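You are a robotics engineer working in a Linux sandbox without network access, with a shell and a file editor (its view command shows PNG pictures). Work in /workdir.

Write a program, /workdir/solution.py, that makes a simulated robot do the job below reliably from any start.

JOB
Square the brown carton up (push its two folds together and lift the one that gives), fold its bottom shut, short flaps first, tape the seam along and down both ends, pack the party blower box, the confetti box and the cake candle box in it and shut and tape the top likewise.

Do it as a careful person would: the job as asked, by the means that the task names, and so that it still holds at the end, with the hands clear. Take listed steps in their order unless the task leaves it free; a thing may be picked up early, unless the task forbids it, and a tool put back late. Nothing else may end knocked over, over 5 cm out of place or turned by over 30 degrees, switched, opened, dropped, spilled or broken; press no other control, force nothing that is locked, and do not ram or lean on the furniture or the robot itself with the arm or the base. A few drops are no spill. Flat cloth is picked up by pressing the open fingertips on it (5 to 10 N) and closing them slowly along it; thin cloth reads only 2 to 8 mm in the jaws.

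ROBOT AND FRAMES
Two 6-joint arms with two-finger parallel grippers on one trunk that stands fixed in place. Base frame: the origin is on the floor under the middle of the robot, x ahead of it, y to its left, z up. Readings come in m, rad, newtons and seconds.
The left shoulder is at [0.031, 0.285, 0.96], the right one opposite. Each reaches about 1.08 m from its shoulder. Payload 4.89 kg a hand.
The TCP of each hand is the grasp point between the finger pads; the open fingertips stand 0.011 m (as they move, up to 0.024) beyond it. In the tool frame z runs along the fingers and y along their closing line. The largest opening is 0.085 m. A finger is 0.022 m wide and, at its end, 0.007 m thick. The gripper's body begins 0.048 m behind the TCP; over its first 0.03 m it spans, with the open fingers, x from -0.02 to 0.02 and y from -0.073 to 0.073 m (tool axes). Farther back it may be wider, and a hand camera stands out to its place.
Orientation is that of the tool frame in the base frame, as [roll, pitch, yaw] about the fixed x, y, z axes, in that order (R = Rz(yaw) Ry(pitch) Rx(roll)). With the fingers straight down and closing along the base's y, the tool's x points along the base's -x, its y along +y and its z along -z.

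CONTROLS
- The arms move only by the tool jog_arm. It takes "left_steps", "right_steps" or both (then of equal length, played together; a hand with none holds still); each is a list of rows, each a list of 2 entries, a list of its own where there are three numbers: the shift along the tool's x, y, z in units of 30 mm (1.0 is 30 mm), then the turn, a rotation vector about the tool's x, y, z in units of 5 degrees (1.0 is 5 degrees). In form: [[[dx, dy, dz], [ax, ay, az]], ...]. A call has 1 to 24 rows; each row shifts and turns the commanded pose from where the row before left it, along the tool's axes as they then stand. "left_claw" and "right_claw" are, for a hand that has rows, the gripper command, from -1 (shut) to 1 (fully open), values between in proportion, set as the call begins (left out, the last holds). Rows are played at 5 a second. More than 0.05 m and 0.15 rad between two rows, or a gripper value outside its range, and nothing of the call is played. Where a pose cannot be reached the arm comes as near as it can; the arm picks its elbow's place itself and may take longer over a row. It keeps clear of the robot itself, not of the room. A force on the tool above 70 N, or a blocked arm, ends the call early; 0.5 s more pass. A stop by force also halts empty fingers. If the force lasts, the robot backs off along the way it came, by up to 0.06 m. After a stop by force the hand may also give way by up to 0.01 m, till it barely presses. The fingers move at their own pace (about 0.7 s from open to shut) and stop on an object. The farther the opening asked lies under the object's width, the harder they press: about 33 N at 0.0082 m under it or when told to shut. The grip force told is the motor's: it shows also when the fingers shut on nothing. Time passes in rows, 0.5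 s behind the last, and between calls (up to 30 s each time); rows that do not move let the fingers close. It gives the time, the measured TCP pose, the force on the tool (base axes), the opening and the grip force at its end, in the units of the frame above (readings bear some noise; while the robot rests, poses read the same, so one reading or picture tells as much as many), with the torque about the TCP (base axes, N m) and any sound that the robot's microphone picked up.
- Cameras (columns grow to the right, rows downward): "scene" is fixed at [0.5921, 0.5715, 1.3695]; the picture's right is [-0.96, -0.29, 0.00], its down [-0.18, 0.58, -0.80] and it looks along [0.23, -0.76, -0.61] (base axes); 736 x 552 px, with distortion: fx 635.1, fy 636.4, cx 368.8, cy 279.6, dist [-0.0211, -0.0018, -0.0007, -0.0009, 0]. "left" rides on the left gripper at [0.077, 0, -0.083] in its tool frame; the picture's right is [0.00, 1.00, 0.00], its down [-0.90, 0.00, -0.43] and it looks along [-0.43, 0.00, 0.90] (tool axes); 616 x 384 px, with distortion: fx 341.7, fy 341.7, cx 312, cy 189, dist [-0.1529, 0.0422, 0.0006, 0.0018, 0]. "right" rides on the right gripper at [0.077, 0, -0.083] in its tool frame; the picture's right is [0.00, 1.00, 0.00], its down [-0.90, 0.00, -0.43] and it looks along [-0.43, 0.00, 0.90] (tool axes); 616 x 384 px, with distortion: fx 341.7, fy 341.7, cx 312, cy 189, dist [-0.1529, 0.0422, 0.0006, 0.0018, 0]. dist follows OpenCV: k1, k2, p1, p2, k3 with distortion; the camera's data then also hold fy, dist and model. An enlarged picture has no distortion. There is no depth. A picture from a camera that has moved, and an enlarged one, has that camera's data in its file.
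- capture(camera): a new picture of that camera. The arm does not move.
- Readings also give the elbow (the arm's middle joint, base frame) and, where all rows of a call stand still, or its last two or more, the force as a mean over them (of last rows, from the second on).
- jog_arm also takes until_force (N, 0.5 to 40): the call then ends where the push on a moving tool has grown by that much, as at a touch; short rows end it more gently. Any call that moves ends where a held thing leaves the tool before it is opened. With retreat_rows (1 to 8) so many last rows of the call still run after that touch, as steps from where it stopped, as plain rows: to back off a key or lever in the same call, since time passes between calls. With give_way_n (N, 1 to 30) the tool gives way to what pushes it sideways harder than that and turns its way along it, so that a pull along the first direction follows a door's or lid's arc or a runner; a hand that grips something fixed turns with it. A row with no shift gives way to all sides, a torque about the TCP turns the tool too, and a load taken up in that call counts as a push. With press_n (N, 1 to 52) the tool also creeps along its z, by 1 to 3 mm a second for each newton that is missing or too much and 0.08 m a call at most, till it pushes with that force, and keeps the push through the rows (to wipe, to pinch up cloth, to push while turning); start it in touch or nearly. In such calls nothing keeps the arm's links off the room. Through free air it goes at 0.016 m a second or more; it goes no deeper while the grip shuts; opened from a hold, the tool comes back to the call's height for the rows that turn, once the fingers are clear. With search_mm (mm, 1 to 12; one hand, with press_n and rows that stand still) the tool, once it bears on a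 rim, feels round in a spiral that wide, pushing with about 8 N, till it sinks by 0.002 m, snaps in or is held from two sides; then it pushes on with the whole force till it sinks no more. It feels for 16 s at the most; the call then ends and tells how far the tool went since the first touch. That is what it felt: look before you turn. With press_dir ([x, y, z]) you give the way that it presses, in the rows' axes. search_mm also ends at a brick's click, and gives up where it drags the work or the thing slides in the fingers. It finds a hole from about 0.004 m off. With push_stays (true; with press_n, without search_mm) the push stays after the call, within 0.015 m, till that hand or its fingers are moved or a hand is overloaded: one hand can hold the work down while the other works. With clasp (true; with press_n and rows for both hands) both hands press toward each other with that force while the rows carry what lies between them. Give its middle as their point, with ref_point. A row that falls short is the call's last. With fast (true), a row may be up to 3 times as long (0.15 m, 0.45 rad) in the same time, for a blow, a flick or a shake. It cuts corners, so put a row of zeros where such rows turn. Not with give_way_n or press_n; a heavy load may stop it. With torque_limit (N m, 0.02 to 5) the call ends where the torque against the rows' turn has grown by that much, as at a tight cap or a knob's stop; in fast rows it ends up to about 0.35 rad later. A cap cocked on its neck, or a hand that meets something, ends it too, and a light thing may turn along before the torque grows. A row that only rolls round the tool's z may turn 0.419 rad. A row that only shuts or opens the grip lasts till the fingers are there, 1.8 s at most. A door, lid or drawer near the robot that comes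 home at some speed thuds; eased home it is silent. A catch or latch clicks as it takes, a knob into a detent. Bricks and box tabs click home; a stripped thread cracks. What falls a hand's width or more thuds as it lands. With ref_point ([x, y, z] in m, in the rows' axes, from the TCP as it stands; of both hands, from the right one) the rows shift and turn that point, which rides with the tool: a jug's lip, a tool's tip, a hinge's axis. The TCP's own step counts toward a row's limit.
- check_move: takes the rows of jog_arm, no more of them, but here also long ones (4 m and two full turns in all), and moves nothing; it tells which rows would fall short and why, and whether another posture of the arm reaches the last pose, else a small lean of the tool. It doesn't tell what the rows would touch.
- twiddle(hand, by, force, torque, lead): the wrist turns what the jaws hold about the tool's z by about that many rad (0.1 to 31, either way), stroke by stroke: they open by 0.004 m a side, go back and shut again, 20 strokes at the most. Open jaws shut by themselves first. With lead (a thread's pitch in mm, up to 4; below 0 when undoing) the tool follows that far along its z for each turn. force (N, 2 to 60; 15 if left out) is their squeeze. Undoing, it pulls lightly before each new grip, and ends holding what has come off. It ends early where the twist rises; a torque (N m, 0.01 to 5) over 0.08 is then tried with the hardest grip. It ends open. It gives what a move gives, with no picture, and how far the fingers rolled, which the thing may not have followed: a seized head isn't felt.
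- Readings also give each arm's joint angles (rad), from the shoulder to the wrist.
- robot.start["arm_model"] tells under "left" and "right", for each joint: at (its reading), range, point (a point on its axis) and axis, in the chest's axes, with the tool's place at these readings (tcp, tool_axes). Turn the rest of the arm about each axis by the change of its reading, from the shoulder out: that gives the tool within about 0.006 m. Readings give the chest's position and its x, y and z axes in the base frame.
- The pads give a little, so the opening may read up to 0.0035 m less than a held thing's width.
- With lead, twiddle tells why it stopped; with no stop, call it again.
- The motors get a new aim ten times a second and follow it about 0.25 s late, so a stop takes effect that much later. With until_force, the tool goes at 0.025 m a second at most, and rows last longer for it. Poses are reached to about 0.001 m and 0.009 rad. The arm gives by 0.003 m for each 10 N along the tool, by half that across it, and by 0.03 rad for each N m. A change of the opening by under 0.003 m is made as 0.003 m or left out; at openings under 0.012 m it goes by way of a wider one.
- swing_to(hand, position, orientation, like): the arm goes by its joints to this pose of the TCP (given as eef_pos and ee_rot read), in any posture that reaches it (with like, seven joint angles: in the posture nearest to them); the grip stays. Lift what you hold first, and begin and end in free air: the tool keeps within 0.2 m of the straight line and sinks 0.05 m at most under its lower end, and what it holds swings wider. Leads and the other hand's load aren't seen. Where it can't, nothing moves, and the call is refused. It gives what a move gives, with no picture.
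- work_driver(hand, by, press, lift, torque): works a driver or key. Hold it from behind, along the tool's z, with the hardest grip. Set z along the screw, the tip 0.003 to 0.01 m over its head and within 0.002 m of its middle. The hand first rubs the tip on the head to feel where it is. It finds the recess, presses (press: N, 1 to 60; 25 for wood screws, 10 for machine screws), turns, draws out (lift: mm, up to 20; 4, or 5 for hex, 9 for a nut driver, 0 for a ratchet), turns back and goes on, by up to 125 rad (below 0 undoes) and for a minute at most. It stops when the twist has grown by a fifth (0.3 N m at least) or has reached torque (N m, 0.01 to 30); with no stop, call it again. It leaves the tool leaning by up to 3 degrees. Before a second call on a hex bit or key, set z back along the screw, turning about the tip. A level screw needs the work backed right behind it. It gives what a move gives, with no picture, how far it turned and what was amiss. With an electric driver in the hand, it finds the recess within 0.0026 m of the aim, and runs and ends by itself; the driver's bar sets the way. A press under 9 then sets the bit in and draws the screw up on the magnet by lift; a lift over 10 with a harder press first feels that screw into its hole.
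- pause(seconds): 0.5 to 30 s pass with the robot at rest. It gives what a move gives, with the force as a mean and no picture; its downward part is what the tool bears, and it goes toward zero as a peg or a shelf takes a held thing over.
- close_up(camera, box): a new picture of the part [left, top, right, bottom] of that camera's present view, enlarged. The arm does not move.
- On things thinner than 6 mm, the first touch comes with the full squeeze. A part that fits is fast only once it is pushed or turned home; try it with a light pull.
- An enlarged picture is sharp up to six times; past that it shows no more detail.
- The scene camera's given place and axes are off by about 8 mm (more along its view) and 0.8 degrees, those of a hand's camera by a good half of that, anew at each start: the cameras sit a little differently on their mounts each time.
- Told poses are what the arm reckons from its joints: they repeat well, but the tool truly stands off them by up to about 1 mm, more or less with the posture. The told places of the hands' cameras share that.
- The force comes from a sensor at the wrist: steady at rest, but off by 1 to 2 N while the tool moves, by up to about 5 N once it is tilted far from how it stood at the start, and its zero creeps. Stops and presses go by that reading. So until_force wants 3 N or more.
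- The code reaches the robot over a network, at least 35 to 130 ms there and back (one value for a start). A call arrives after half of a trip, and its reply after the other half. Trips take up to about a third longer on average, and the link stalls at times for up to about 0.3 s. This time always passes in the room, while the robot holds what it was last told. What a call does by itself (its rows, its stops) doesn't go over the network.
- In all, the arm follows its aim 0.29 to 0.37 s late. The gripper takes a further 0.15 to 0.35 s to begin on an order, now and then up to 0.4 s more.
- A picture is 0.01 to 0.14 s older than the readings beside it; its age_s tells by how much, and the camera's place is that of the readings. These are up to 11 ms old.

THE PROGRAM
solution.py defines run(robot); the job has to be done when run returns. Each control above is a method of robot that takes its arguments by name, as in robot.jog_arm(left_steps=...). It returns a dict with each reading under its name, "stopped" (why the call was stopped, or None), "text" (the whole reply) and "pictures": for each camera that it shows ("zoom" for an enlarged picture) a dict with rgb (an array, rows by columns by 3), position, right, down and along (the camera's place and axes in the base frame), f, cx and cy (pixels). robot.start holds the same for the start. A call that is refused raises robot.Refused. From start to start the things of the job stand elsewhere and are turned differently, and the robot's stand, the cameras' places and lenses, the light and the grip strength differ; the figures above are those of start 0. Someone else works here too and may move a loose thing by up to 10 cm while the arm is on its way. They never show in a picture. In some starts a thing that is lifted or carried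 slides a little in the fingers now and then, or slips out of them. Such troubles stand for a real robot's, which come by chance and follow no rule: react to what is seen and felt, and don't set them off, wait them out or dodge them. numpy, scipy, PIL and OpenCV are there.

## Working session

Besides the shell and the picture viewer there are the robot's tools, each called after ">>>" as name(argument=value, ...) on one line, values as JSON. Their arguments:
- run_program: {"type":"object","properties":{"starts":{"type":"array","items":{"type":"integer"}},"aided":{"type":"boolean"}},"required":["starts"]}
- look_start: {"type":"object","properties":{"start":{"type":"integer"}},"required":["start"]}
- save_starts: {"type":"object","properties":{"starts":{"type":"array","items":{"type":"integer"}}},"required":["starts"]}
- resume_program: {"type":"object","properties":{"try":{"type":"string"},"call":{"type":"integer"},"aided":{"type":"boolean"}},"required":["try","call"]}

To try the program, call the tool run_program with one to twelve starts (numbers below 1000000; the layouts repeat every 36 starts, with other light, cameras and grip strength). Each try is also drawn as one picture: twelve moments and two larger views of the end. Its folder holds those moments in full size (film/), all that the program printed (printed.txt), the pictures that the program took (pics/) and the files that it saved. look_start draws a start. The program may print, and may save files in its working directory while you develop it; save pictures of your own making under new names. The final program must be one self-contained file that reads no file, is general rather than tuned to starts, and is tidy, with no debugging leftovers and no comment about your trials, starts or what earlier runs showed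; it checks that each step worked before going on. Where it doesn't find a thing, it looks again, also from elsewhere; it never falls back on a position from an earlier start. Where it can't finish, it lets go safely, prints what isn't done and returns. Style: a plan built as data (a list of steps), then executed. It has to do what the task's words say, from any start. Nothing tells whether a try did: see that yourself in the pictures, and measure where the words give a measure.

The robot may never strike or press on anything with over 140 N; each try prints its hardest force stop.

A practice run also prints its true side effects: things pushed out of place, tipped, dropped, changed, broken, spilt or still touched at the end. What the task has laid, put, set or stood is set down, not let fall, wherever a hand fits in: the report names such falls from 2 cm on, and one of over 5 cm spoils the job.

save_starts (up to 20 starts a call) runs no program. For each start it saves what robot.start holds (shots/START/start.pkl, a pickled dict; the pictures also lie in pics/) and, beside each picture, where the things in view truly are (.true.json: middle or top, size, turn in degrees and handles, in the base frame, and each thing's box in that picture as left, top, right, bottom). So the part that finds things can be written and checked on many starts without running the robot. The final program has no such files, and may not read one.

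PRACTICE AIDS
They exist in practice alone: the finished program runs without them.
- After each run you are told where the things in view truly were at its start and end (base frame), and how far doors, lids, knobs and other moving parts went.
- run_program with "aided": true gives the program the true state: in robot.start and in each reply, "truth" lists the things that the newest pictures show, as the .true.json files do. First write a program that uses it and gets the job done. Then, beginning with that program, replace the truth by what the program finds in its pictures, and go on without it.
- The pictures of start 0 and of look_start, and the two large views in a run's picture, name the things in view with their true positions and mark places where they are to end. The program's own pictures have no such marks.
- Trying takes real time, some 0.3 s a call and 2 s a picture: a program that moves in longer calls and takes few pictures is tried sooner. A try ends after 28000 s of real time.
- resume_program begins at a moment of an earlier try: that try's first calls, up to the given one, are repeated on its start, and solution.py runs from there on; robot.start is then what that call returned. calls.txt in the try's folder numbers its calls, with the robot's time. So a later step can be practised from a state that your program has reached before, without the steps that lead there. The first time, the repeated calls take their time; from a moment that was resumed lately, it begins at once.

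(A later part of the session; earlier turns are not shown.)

View /workdir/v/a.png

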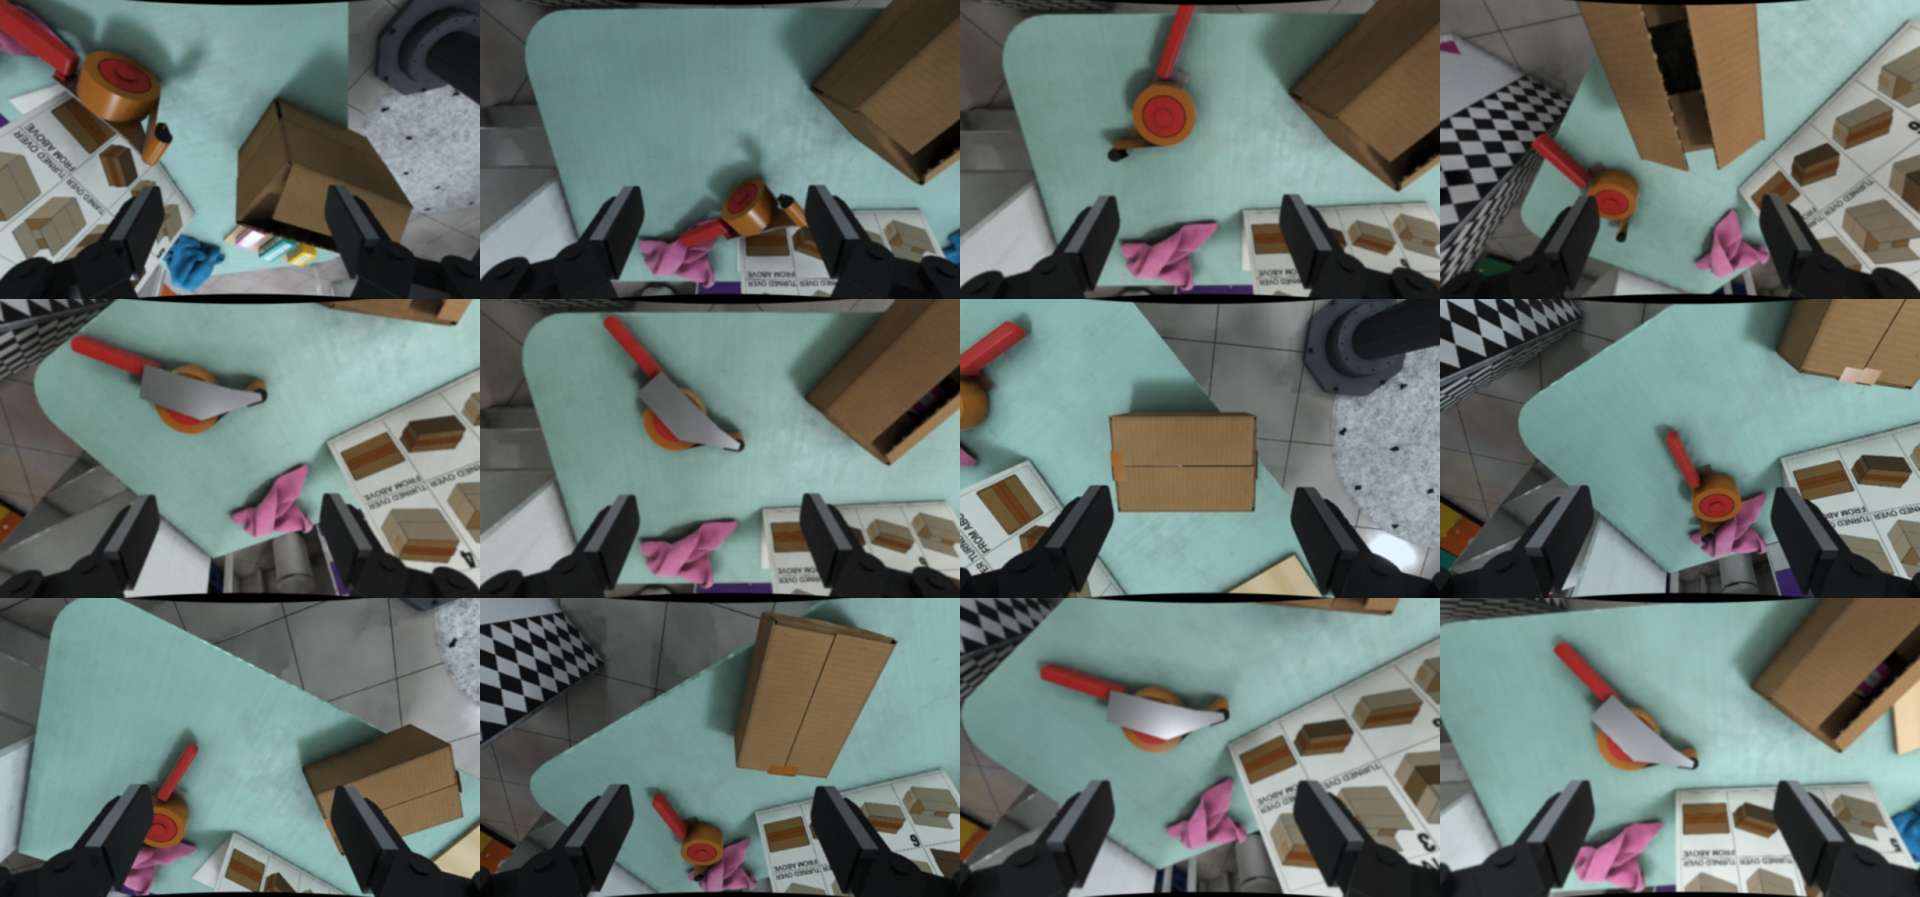

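```bash
cd /workdir; ls; ls src dev; wc -l src/*; ls runs | tail -20
```

```text
dev
pics
runs
shots
solution.py
src
start0
v
dev:
aid.py
brief.sh
build.py
clasp.py
data.py
dr.py
dry.py
dry2.py
e1.py
ed.py
edges.json
edges.py
last.sh
lay2.py
lay3.py
layouts.py
lib0.py
lib1.py
log.sh
mont.py
old_long.py
old_stand.py
packsim.py
plan_view.py
reboxes.py
reheld.py
resume.py
revis.py
show.sh
src_052
src_060
vis.py
x1.py
x_cal.py
x_drop.py
x_ends.py
x_t.py
x_verbose.py
zm.sh

src:
a_geo.py
b_motion.py
c_world.py
d_vision.py
e_job.py
f_steps.py
g_main.py
  204 src/a_geo.py
  195 src/b_motion.py
  148 src/c_world.py
  379 src/d_vision.py
  140 src/e_job.py
  673 src/f_steps.py
   61 src/g_main.py
 1800 total
060_start1055
060_start1058
060_start1063
060_start1068
060_start1071
061_start1044
062_start1044
063_start1044
064_start1045
064_start1047
064_start1048
064_start1050
064_start1051
064_start1053
064_start1054
064_start1056
064_start1057
064_start1059
064_start1060
064_start1062
```

```bash
cd /workdir; cat src/a_geo.py src/b_motion.py
```

```text
"""Square up a flat carton, close and tape its bottom, pack three boxes, close and tape its top.

Poses are 4 x 4 matrices in the base frame, lengths are in metres and angles in degrees.
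"""
import re
from collections import Counter, namedtuple
from copy import copy
from dataclasses import dataclass, replace
from functools import partial
from itertools import compress, product

import cv2
import numpy as np
from scipy.optimize import least_squares
from scipy.spatial.transform import Rotation

HANDS = ("left", "right")
UP = np.array([0.0, 0.0, 1.0])
TABLE = 0.74


class Trouble(Exception):
    """A move or a step did not come out as it should."""


# ---------------------------------------------------------------- geometry

def sin(angle):
    return np.sin(np.radians(angle))


def cos(angle):
    return np.cos(np.radians(angle))


def unit(vector):
    vector = np.asarray(vector, float)
    return vector / np.linalg.norm(vector, axis=-1, keepdims=True)


def wrap(angle, period=360.0):
    return (angle + period / 2) % period - period / 2


def pose_of(point=(0, 0, 0), axes=np.eye(3)):
    pose = np.eye(4)
    pose[:3, :3], pose[:3, 3] = axes, point
    return pose


def shift(x=0.0, y=0.0, z=0.0):
    return pose_of((x, y, z))


def turn(x=0.0, y=0.0, z=0.0):
    """The turn by a rotation vector."""
    return pose_of(axes=cv2.Rodrigues(np.radians([x, y, z]).astype(float))[0])


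def flat_pose(x, y, heading, z=TABLE):
    return shift(x, y, z) @ turn(z=heading)


def heading_of(pose):
    return np.degrees(np.arctan2(pose[1, 0], pose[0, 0]))


def place_of(pose):
    return pose[0, 3], pose[1, 3], heading_of(pose)


def inverse(pose):
    return pose_of(-pose[:3, :3].T @ pose[:3, 3], pose[:3, :3].T)


def apply(pose, points):
    return np.asarray(points, float) @ pose[:3, :3].T + pose[:3, 3]


def aim(point, along, side, tip=0.0):
    """The tool pose with its fingers along one way, its camera to one side and, so far ahead, this point."""
    z = unit(along)
    x = unit(np.asarray(side, float) - z * np.dot(side, z))
    return pose_of(np.asarray(point, float) - tip * z, np.column_stack([x, np.cross(z, x), z]))


def turn_between(a, b):
    return Rotation.from_matrix(a[:3, :3].T @ b[:3, :3]).as_rotvec(degrees=True)


def apart(a, b):
    """Distance and angle between two poses."""
    return np.linalg.norm(a[:3, 3] - b[:3, 3]), np.linalg.norm(turn_between(a, b))


def blend(a, b, share):
    return shift(*(b[:3, 3] - a[:3, 3]) * share) @ a @ turn(*turn_between(a, b) * share)


Block = namedtuple("Block", "pose half")
RING = np.array([(a, b, 0) for a, b in product(np.linspace(-1, 1, 13), repeat=2) if max(abs(a), abs(b)) == 1])


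def distance_to(block, points):
    """Signed distance of points from a block."""
    over = np.abs(apply(inverse(block.pose), points)) - block.half
    return np.linalg.norm(np.maximum(over, 0), axis=-1) + np.minimum(over.max(axis=-1), 0)


def footprint(block):
    """Points round a block's outline, just over the table."""
    return apply(block.pose, RING * block.half) * [1, 1, 0] + UP * (TABLE + 0.005)


def gap_between(a, b):
    return min(distance_to(a, footprint(b)).min(), distance_to(b, footprint(a)).min())


# ---------------------------------------------------------------- kinematics

SHOULDER = np.array([0.06, -0.42, 0.96])
UPPER_ARM, FOREARM, WRIST_SIDE, WRIST_OUT, HAND = 0.425, 0.392, 0.134, 0.1, 0.242
JOINT_LOW = np.array([-2.9, -1.6, 0.22, -1.1, 0.25, -3.02])
JOINT_HIGH = np.array([2.9, 1.9, 2.8, 4.7, 2.89, 3.02])
MIRROR = {"left": np.diag([1.0, -1.0, 1.0, 1.0]), "right": np.eye(4)}


def other_than(hand):
    return HANDS[1 - HANDS.index(hand)]


def fingertip(opening):
    """How far the fingertips stand beyond the TCP."""
    return 0.024 - 0.013 * (opening / 0.085) ** 2


def joints_for(hand, pose):
    """The six joint angles (rad) of a tool pose, or None where it is out of reach."""
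    tool = MIRROR[hand] @ pose @ MIRROR[hand]
    x_tool, z_tool = tool[:3, 0], tool[:3, 2]
    wrist = tool[:3, 3] - HAND * z_tool - SHOULDER
    radius = np.hypot(wrist[0], wrist[1])
    if radius < 0.25:
        return None
    pan = np.arctan2(wrist[1], wrist[0]) - np.arcsin(WRIST_SIDE / radius)
    out, side = np.array([np.cos(pan), np.sin(pan), 0]), np.array([-np.sin(pan), np.cos(pan), 0])
    pitch = np.arctan2(-z_tool @ out, -z_tool[2])
    link = np.cos(pitch) * out - np.sin(pitch) * UP
    far, high = (wrist - WRIST_OUT * link) @ out, (wrist - WRIST_OUT * link)[2]
    bend = (far ** 2 + high ** 2 - UPPER_ARM ** 2 - FOREARM ** 2) / (2 * UPPER_ARM * FOREARM)
    if abs(bend) > 1:
        return None
    elbow = np.arccos(bend)
    lift = np.arctan2(far, high) - np.arctan2(FOREARM * np.sin(elbow), UPPER_ARM + FOREARM * bend)
    roll = np.arctan2(np.cross(-link, x_tool) @ z_tool, -link @ x_tool)
    angles = np.array([pan, lift, elbow, lift + elbow - pitch, np.arccos(np.clip(z_tool @ side, -1, 1)), roll])
    return angles if np.all((angles > JOINT_LOW) & (angles < JOINT_HIGH)) else None


def arm_at(hand, angles):
    """The tool pose at these joint angles and the points along the arm from the shoulder to the wrist."""
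    pan, lift, elbow, nod, swing, roll = angles
    out, side = np.array([np.cos(pan), np.sin(pan), 0]), np.array([-np.sin(pan), np.cos(pan), 0])
    pitch = lift + elbow - nod
    upper = SHOULDER + UPPER_ARM * (np.sin(lift) * out + np.cos(lift) * UP)
    fore = upper + FOREARM * (np.sin(lift + elbow) * out + np.cos(lift + elbow) * UP)
    link = np.cos(pitch) * out - np.sin(pitch) * UP
    wrist = fore + WRIST_SIDE * side + WRIST_OUT * link
    z_tool = -(np.sin(pitch) * out + np.cos(pitch) * UP) * np.sin(swing) + side * np.cos(swing)
    x_tool = -link * np.cos(roll) - np.cross(z_tool, link) * np.sin(roll)
    tool = aim(wrist + HAND * z_tool, z_tool, x_tool)
    points = [SHOULDER + WRIST_SIDE * side, upper + WRIST_SIDE * side, upper, fore, fore + WRIST_SIDE * side, wrist]
    return MIRROR[hand] @ tool @ MIRROR[hand], apply(MIRROR[hand], points)


def reaches(hand, poses):
    """Whether the arm can follow these poses without a leap of its joints."""
    angles = [joints_for(hand, pose) for pose in poses]
    return all(q is not None for q in angles) and all(np.abs(a - b).max() < 2 for a, b in zip(angles, angles[1:]))


def balls(start, end, radius, count):
    return np.column_stack([np.linspace(start, end, count), np.full(count, radius)])


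def gripper_balls(opening):
    """Balls (x, y, z, radius) that fill the gripper and its camera, in the tool frame."""
    tip, knuckle = fingertip(opening), 0.042 + 0.013 * min(1, opening / 0.05)
    parts = [balls((0, 0, -0.26), (0, 0, -0.11), 0.04, 6), balls((-0.04, 0, -0.11), (0.085, 0, -0.098), 0.018, 6)]
    for way in (1, -1):
        parts.append(balls((0, way * 0.02, -0.08), (0, way * knuckle, -0.062), 0.019, 3))
        parts.append(balls((0, way * (opening / 2 + 0.012), tip - 0.045), (0, way * (opening / 2 + 0.004), tip - 0.009), 0.009, 3))
    return np.vstack(parts)


def arm_balls(hand, angles, carried):
    """Balls that fill the arm and what it carries, in the base frame."""
    tool, points = arm_at(hand, angles)
    links = zip(points, points[1:], (0.055, 0.058, 0.04, 0.042, 0.042), (7, 3, 9, 4, 3))
    return np.vstack([balls(*link) for link in links] + [np.column_stack([apply(tool, carried[:, :3]), carried[:, 3]])])


def gap_of_balls(a, b):
    return (np.linalg.norm(a[:, None, :3] - b[None, :, :3], axis=2) - a[:, None, 3] - b[None, :, 3]).min()


# ---------------------------------------------------------------- motion

REST = {"left": aim((0.48, 0.30, 1.12), -UP, (-1, 0, 0)), "right": aim((0.48, -0.50, 1.12), -UP, (-1, 0, 0))}


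def rows_along(poses):
    return [[((inverse(a) @ b)[:3, 3] / 0.03).tolist(), (turn_between(a, b) / 5).tolist()] for a, b in zip(poses, poses[1:])]


class Arms:
    """Both arms: paths of poses, moves through free air, pushes and grips."""

    def __init__(self, robot, obstacles):
        self.robot, self.obstacles, self.reading = robot, obstacles, robot.start
        self.aimed = {hand: self.pose(hand) for hand in HANDS}
        self.holding = {}
        self.load = {hand: np.zeros((0, 4)) for hand in HANDS}

    def pose(self, hand):
        return pose_of(self.reading[hand + "_eef_pos"], Rotation.from_euler("xyz", self.reading[hand + "_ee_rot"]).as_matrix())

    def force(self, hand):
        return np.array(self.reading[hand + "_wrist_force"], float)

    def opening(self, hand):
        return self.reading[hand + "_grip_width"]

    def joints(self, hand):
        return np.array(self.reading[hand + "_joint angles"], float)[[0, 1, 3, 4, 5, 6]]

    def carried(self, hand):
        return np.vstack([gripper_balls(self.opening(hand)), self.load[hand]])

    def forget_aims(self):
        self.aimed = {hand: self.pose(hand) for hand in HANDS}

    def follow(self, step=0.03, swing=7.0, rest=0, grips=None, until=None, **paths):
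        """Takes the hands through their poses, side by side. Returns whether a touch ended it."""
        paths = {hand: path if isinstance(path, list) else [path] for hand, path in paths.items()}
        dense = {hand: [self.aimed[hand]] for hand in paths}
        for goals in zip(*paths.values()):
            spans = np.array([apart(dense[hand][-1], goal) for hand, goal in zip(paths, goals)]) / (step, swing)
            count = max(1, int(np.ceil(spans.max() - 1e-6)))
            for hand, goal in zip(paths, goals):
                start = dense[hand][-1]
                dense[hand] += [blend(start, goal, (k + 1) / count) for k in range(count)]
        ahead = {hand: poses[1:] + [poses[-1]] * rest for hand, poses in dense.items()}
        options = {hand + "_claw": float(np.clip(width / 0.0425 - 1, -1, 1)) for hand, width in (grips or {}).items()}
        if until:
            options["until_force"] = until
        while any(ahead.values()):
            played = self.play({hand: poses[:24] for hand, poses in ahead.items()}, options)
            if played is None:
                return True
            ahead = {hand: poses[played:] for hand, poses in ahead.items()}
        return False

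    def play(self, paths, options):
        """One call of the robot. Returns how many rows are done with, or None after a touch."""
        rows = {hand + "_steps": rows_along([self.aimed[hand]] + poses) for hand, poses in paths.items()}
        try:
            self.reading = self.robot.jog_arm(**rows, **options)
        except self.robot.Refused as refusal:
            raise Trouble(f"a move was refused: {refusal}") from refusal
        stop = self.reading["stopped"]
        left = re.search(r"row (\d+) \((\w+) hand\): the held thing left", stop or "")
        for hand, (what, least) in list(self.holding.items()):
            if self.opening(hand) < least or (left and left[2] == hand):
                self.note_empty(hand)
                raise Trouble(f"{what} has slipped out of the fingers")
        if not stop and "short" not in self.reading["text"]:
            self.aimed.update({hand: poses[-1] for hand, poses in paths.items()})
            return len(next(iter(paths.values())))
        self.forget_aims()
        if stop and "as much as was asked" in stop:
            return None
        if left:
            return max(1, int(left[1]) - 2)
        raise Trouble(f"a move ended early: {stop or 'out of reach'}")

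    def approach(self, newtons=12, **paths):
        """Goes the last stretch toward a thing, ready to stop."""
        if self.follow(step=0.02, until=newtons, **paths):
            raise Trouble("a hand has met something on its way in")

    def nudge(self, step=0.03, **shifts):
        self.follow(step=step, **{hand: shift(*way) @ self.aimed[hand] for hand, way in shifts.items()})

    def grip(self, **widths):
        self.follow(rest=4, grips=widths, **{hand: self.aimed[hand] for hand in widths})

    def take(self, hand, width, least, most, what):
        """Closes the fingers to that width and checks that the thing is between them."""
        self.grip(**{hand: width})
        found = self.opening(hand)
        if not least < found < most:
            self.grip(**{hand: found + 0.025})
            raise Trouble(f"{what} was not between the fingers, which read {found:.3f} m")
        self.holding[hand] = (what, least)

    def note_empty(self, hand):
        self.holding.pop(hand, None)
        self.load[hand] = np.zeros((0, 4))

    def release(self, hand, width):
        self.note_empty(hand)
        self.grip(**{hand: width})

    def push(self, newtons, within, give=0.0004, zero=None, **ways):
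        """Advances hands along their ways till each bears with that force, or keeps on bearing with most of it; give is in m per newton."""
        zero = zero or {hand: self.force(hand) for hand in ways}
        gone, nearly = dict.fromkeys(ways, 0.0), 0
        while max(gone.values()) < within:
            lack = {hand: newtons + (self.force(hand) - zero[hand]) @ way for hand, way in ways.items()}
            nearly += max(lack.values()) < 0.45 * newtons
            if max(lack.values()) < 0.15 * newtons or nearly > 4:
                return
            strides = {hand: float(np.clip(lack[hand] * give, 0, 0.007)) for hand in ways}
            self.follow(step=0.004, rest=1, **{hand: shift(*way * strides[hand]) @ self.aimed[hand] for hand, way in ways.items()})
            gone = {hand: gone[hand] + strides[hand] for hand in ways}
        raise Trouble("a push met nothing")

    def gaps(self, hand, postures):
        """The least gaps between the arm in these postures and the room, and between it and the other arm."""
        other = other_than(hand)
        beside, carried = arm_balls(other, self.joints(other), self.carried(other)), self.carried(hand)
        own = np.vstack([arm_balls(hand, angles, carried) for angles in postures])
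        room = min((distance_to(block, own[:, :3]) - own[:, 3]).min() for block in self.obstacles())
        return room, gap_of_balls(own, beside) - 0.01

    def fits(self, hand, pose, gap=0.02):
        angles = joints_for(hand, pose)
        return angles is not None and min(self.gaps(hand, [angles])) > gap

    def allowed(self, hand, postures):
        """Whether the robot itself finds the arm clear of the other one along this way."""
        picks = np.unique(np.linspace(0, len(postures) - 1, 24).round().astype(int))
        rows = rows_along([self.aimed[hand]] + [arm_at(hand, postures[pick])[0] for pick in picks])
        try:
            return "short" not in self.robot.check_move(**{hand + "_steps": rows})["text"]
        except self.robot.Refused:
            return False

    def way_to(self, hand, goal):
        """Joint angles along a clear way: the straight one, or else a higher one or one by the arm's own side."""
        start, end = self.joints(hand), joints_for(hand, goal)
        if end is None:
            raise Trouble(f"the {hand} hand cannot reach where it has to go")
        wanted = min(0.035, min(self.gaps(hand, [start, end])) - 0.004)
        middle = REST[hand][:3, 3] + (0.05, 0, 0.1)

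        def raised(pose, lift, share):
            return joints_for(hand, shift(*lift * UP + share * (middle - pose[:3, 3])) @ pose)

        tight, detours = [], ((0, 0), (0.06, 0), (0.12, 0.15), (0.15, 0.4), (0, 0.4), (0.1, 0.8))
        for a, b in sorted(product(range(len(detours)), repeat=2), key=sum):
            stops = [start, raised(self.pose(hand), *detours[a]) if a else start, raised(goal, *detours[b]), end]
            if any(stop is None for stop in stops):
                continue
            way = np.vstack([np.linspace(p, q, 2 + int(np.abs(q - p).max() / 0.1))[1:] for p, q in zip(stops, stops[1:])])
            room, between = self.gaps(hand, way)
            if min(room, between) < wanted:
                tight.append((min(room, between), between, way))
            elif between > 0.1 or self.allowed(hand, way):
                return way
        for gap, between, way in sorted(tight, key=lambda found: -found[0])[:6]:
            if gap > min(wanted, 0.0) and (between > 0.1 or self.allowed(hand, way)):
                return way
        raise Trouble(f"the {hand} hand has no clear way")

    def travel(self, hand, goal, grip=None):
        """Goes through free air by the joints."""
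        poses, kept = [arm_at(hand, angles)[0] for angles in self.way_to(hand, goal)], [self.aimed[hand]]
        for pose, after in zip(poses, poses[1:]):
            far, angle = apart(kept[-1], after)
            if far > 0.04 or angle > 8:
                kept.append(pose)
        self.follow(step=0.045, swing=8.3, grips=None if grip is None else {hand: grip}, **{hand: kept[1:] + [goal]})

    def back_off(self, hand):
        """Draws the hand back along its fingers and then up, till it is clear of the things."""
        way = [self.pose(hand)]
        for stride in [-0.02 * way[0][:3, 2]] * 2 + [0.03 * UP] * 8:
            here, further = joints_for(hand, way[-1]), shift(*stride) @ way[-1]
            if here is None or self.gaps(hand, [here])[0] > 0.02 or joints_for(hand, further) is None:
                break
            way.append(further)
        self.follow(step=0.02, **{hand: way})

    def retire(self, *hands):
        for hand in hands:
            if apart(self.aimed[hand], REST[hand])[0] > 0.01:
                self.travel(hand, REST[hand])
```

```bash
cd /workdir; cat src/c_world.py
```

```text
# ---------------------------------------------------------------- the things

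LONG, SHORT, WALL, FLAP, CARD = 0.223, 0.153, 0.101, 0.076, 0.0035
FRONT, LEFT, BACK, RIGHT = range(4)
BOXES = {"party blower box": (0.12, 0.05, 0.035), "confetti box": (0.08, 0.052, 0.032),
         "cake candle box": (0.09, 0.045, 0.024)}
BOARD = (0.17, 0.28, 0.011)
TABLE_CORNER = 0.07

# The tape gun's frame lies in its roller, with x from the handle to the roller and y toward the roll.
GUN_HEIGHT, ROLLER, ROLL = 0.029, 0.012, 0.0535
GUN_MIDDLE, GUN_HOLD = np.array([-0.13, 0.05, 0]), shift(-0.195, 0.033)
GUN_GRIP = GUN_HOLD @ turn(y=-45) @ turn(x=180)
GUN_BALLS = np.vstack([balls((-0.28, 0.033, 0), (-0.16, 0.033, 0), 0.018, 5), balls((-0.06, 0.02, 0), (-0.005, 0.005, 0), 0.03, 3),
                       [(-0.1035, 0.059, 0, 0.058)]])


@dataclass(frozen=True)
class Carton:
    """The carton as a tube of four walls, with the flaps of the end that is being worked on.

    Its frame lies on the table under its middle, with y along the long walls. Standing, the end that
    is worked on is on top; lying, it points along -x and the back wall is the roof.
    """
    x: float
    y: float
    heading: float
    corner: float = 2.0
    flaps: tuple = (0.0, 0.0, 0.0, 0.0)
    lying: bool = True
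    sealed: bool = False

    @property
    def frame(self):
        return flat_pose(self.x, self.y, self.heading)

    @property
    def half_depth(self):
        return SHORT / 2 * sin(self.corner)

    @property
    def skew(self):
        """How far the front wall's middle lies to the left of the carton's."""
        return SHORT / 2 * cos(self.corner)

    @property
    def middle(self):
        return self.half_depth + CARD / 2 if self.lying else WALL / 2 + (CARD if self.sealed else FLAP)

    @property
    def rim(self):
        return self.middle + WALL / 2

    @property
    def body(self):
        """The frame in the middle of the tube, with z out of the end that is worked on."""
        return self.frame @ shift(z=self.middle) @ turn(y=-90 * self.lying)

    @property
    def block(self):
        ahead = WALL / 2 + FLAP * max(0.0, cos(min(np.abs(self.flaps))))
        behind = WALL / 2 + (CARD if self.sealed else FLAP)
        flare = FLAP * max(0.0, sin(-min(self.flaps)))
        half = np.array([self.half_depth + CARD + flare, LONG / 2 + abs(self.skew), (ahead + behind) / 2])
        return Block(self.body @ shift(z=(ahead - behind) / 2), half)

    def plates(self):
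        """The walls and the flaps as thin blocks: x along the rim, y out of the carton, z away from the hinge."""
        plates, depth, skew = [], self.half_depth, self.skew
        walls = (((-depth, skew), 90, LONG), ((0, LONG / 2), self.corner - 90, SHORT),
                 ((depth, -skew), -90, LONG), ((0, -LONG / 2), self.corner + 90, SHORT))
        for ((x, y), heading, width), fold in zip(walls, self.flaps):
            wall, hinge = self.body @ shift(x, y) @ turn(z=heading), WALL / 2 - (CARD if width == SHORT else 0)
            plates.append(Block(wall, np.array([width / 2, CARD / 2, hinge])))
            flap = np.array([width / 2 - (0.004 if width == SHORT else 0.002), CARD / 2, FLAP / 2])
            plates.append(Block(wall @ shift(z=hinge) @ turn(x=fold) @ shift(z=FLAP / 2), flap))
            plates.append(Block(wall @ shift(z=-hinge) @ turn(x=180 - 90 * self.sealed) @ shift(z=FLAP / 2), flap))
        return plates

    def at(self, frame, **changes):
        return replace(self, x=frame[0, 3], y=frame[1, 3], heading=heading_of(frame), **changes)


def gun_blocks(gun):
    return [Block(gun @ shift(-0.075, 0.05), np.array([0.088, 0.0625, GUN_HEIGHT])),
            Block(gun @ shift(-0.225, 0.033), np.array([0.07, 0.014, 0.018]))]


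def box_block(name, pose):
    return Block(pose, np.array(BOXES[name]) / 2)


def as_it_lies(name, pose):
    """The level frame of a box that lies flat or on its side, with its length, width and height in that frame."""
    length, width, height = BOXES[name]
    return (pose, length, width, height) if pose[2, 2] > 0.7 else (pose @ turn(x=-90), length, height, width)


class World:
    """Where the things were last seen."""

    def __init__(self):
        self.edge = self.left_end = self.board = self.gun = self.gun_home = self.carton = None
        self.other_states = []
        self.boxes = {}
        self.packed = []
        self.held = set()

    @property
    def stack(self):
        """How high the packed boxes stand over the table."""
        return CARD + 0.001 + sum(BOXES[name][2] for name in self.packed)

    def in_carton(self, pose):
        return self.carton.sealed and bool(np.all(np.abs(apply(inverse(self.carton.frame), pose[:3, 3])[:2]) < (SHORT / 2, LONG / 2)))

    def inside_table(self, points):
        """How far these points keep from the table's near edge, its left end and the round corner between them."""
        beyond = np.maximum([self.edge + TABLE_CORNER - points[:, 0], points[:, 1] + TABLE_CORNER - self.left_end], 0)
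        return TABLE_CORNER - np.hypot(*beyond).max()

    def floor_under(self, pose):
        """How high over the table a box rests at that place."""
        if self.in_carton(pose):
            return self.stack if abs(apply(inverse(self.carton.frame), pose[:3, 3])[1]) < 0.035 else CARD
        return BOARD[2] * np.all(np.abs(apply(inverse(self.board), pose[:3, 3])[:2]) < np.array(BOARD[:2]) / 2)

    def boxes_besides(self, name):
        return [box_block(other, pose) for other, pose in self.boxes.items() if other != name]

    def left_things(self):
        blocks = [box_block(name, pose) for name, pose in self.boxes.items() if name not in self.held]
        return blocks + ([] if self.board is None else [Block(self.board, np.array(BOARD) / 2)])

    def right_things(self):
        return [] if self.gun is None or "gun" in self.held else gun_blocks(self.gun)

    def obstacles(self):
        """The table, the strip behind the work where other things stand, the robot's stand and the things of the job."""
        edge = self.edge or 0.5
        blocks = [Block(shift(edge + 0.4, 0, TABLE - 0.05), np.array([0.4, 1.0, 0.05])),
                  Block(shift(max(edge, 0.57) + 0.62, 0, TABLE + 0.1), np.array([0.2, 0.6, 0.1])),
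                  Block(shift(0.02, 0, 0.4), np.array([0.19, 0.56, 0.41]))]
        if self.carton is not None and "carton" not in self.held:
            blocks += [state.block for state in (self.carton, *self.other_states)]
        return blocks + self.left_things() + self.right_things()
```

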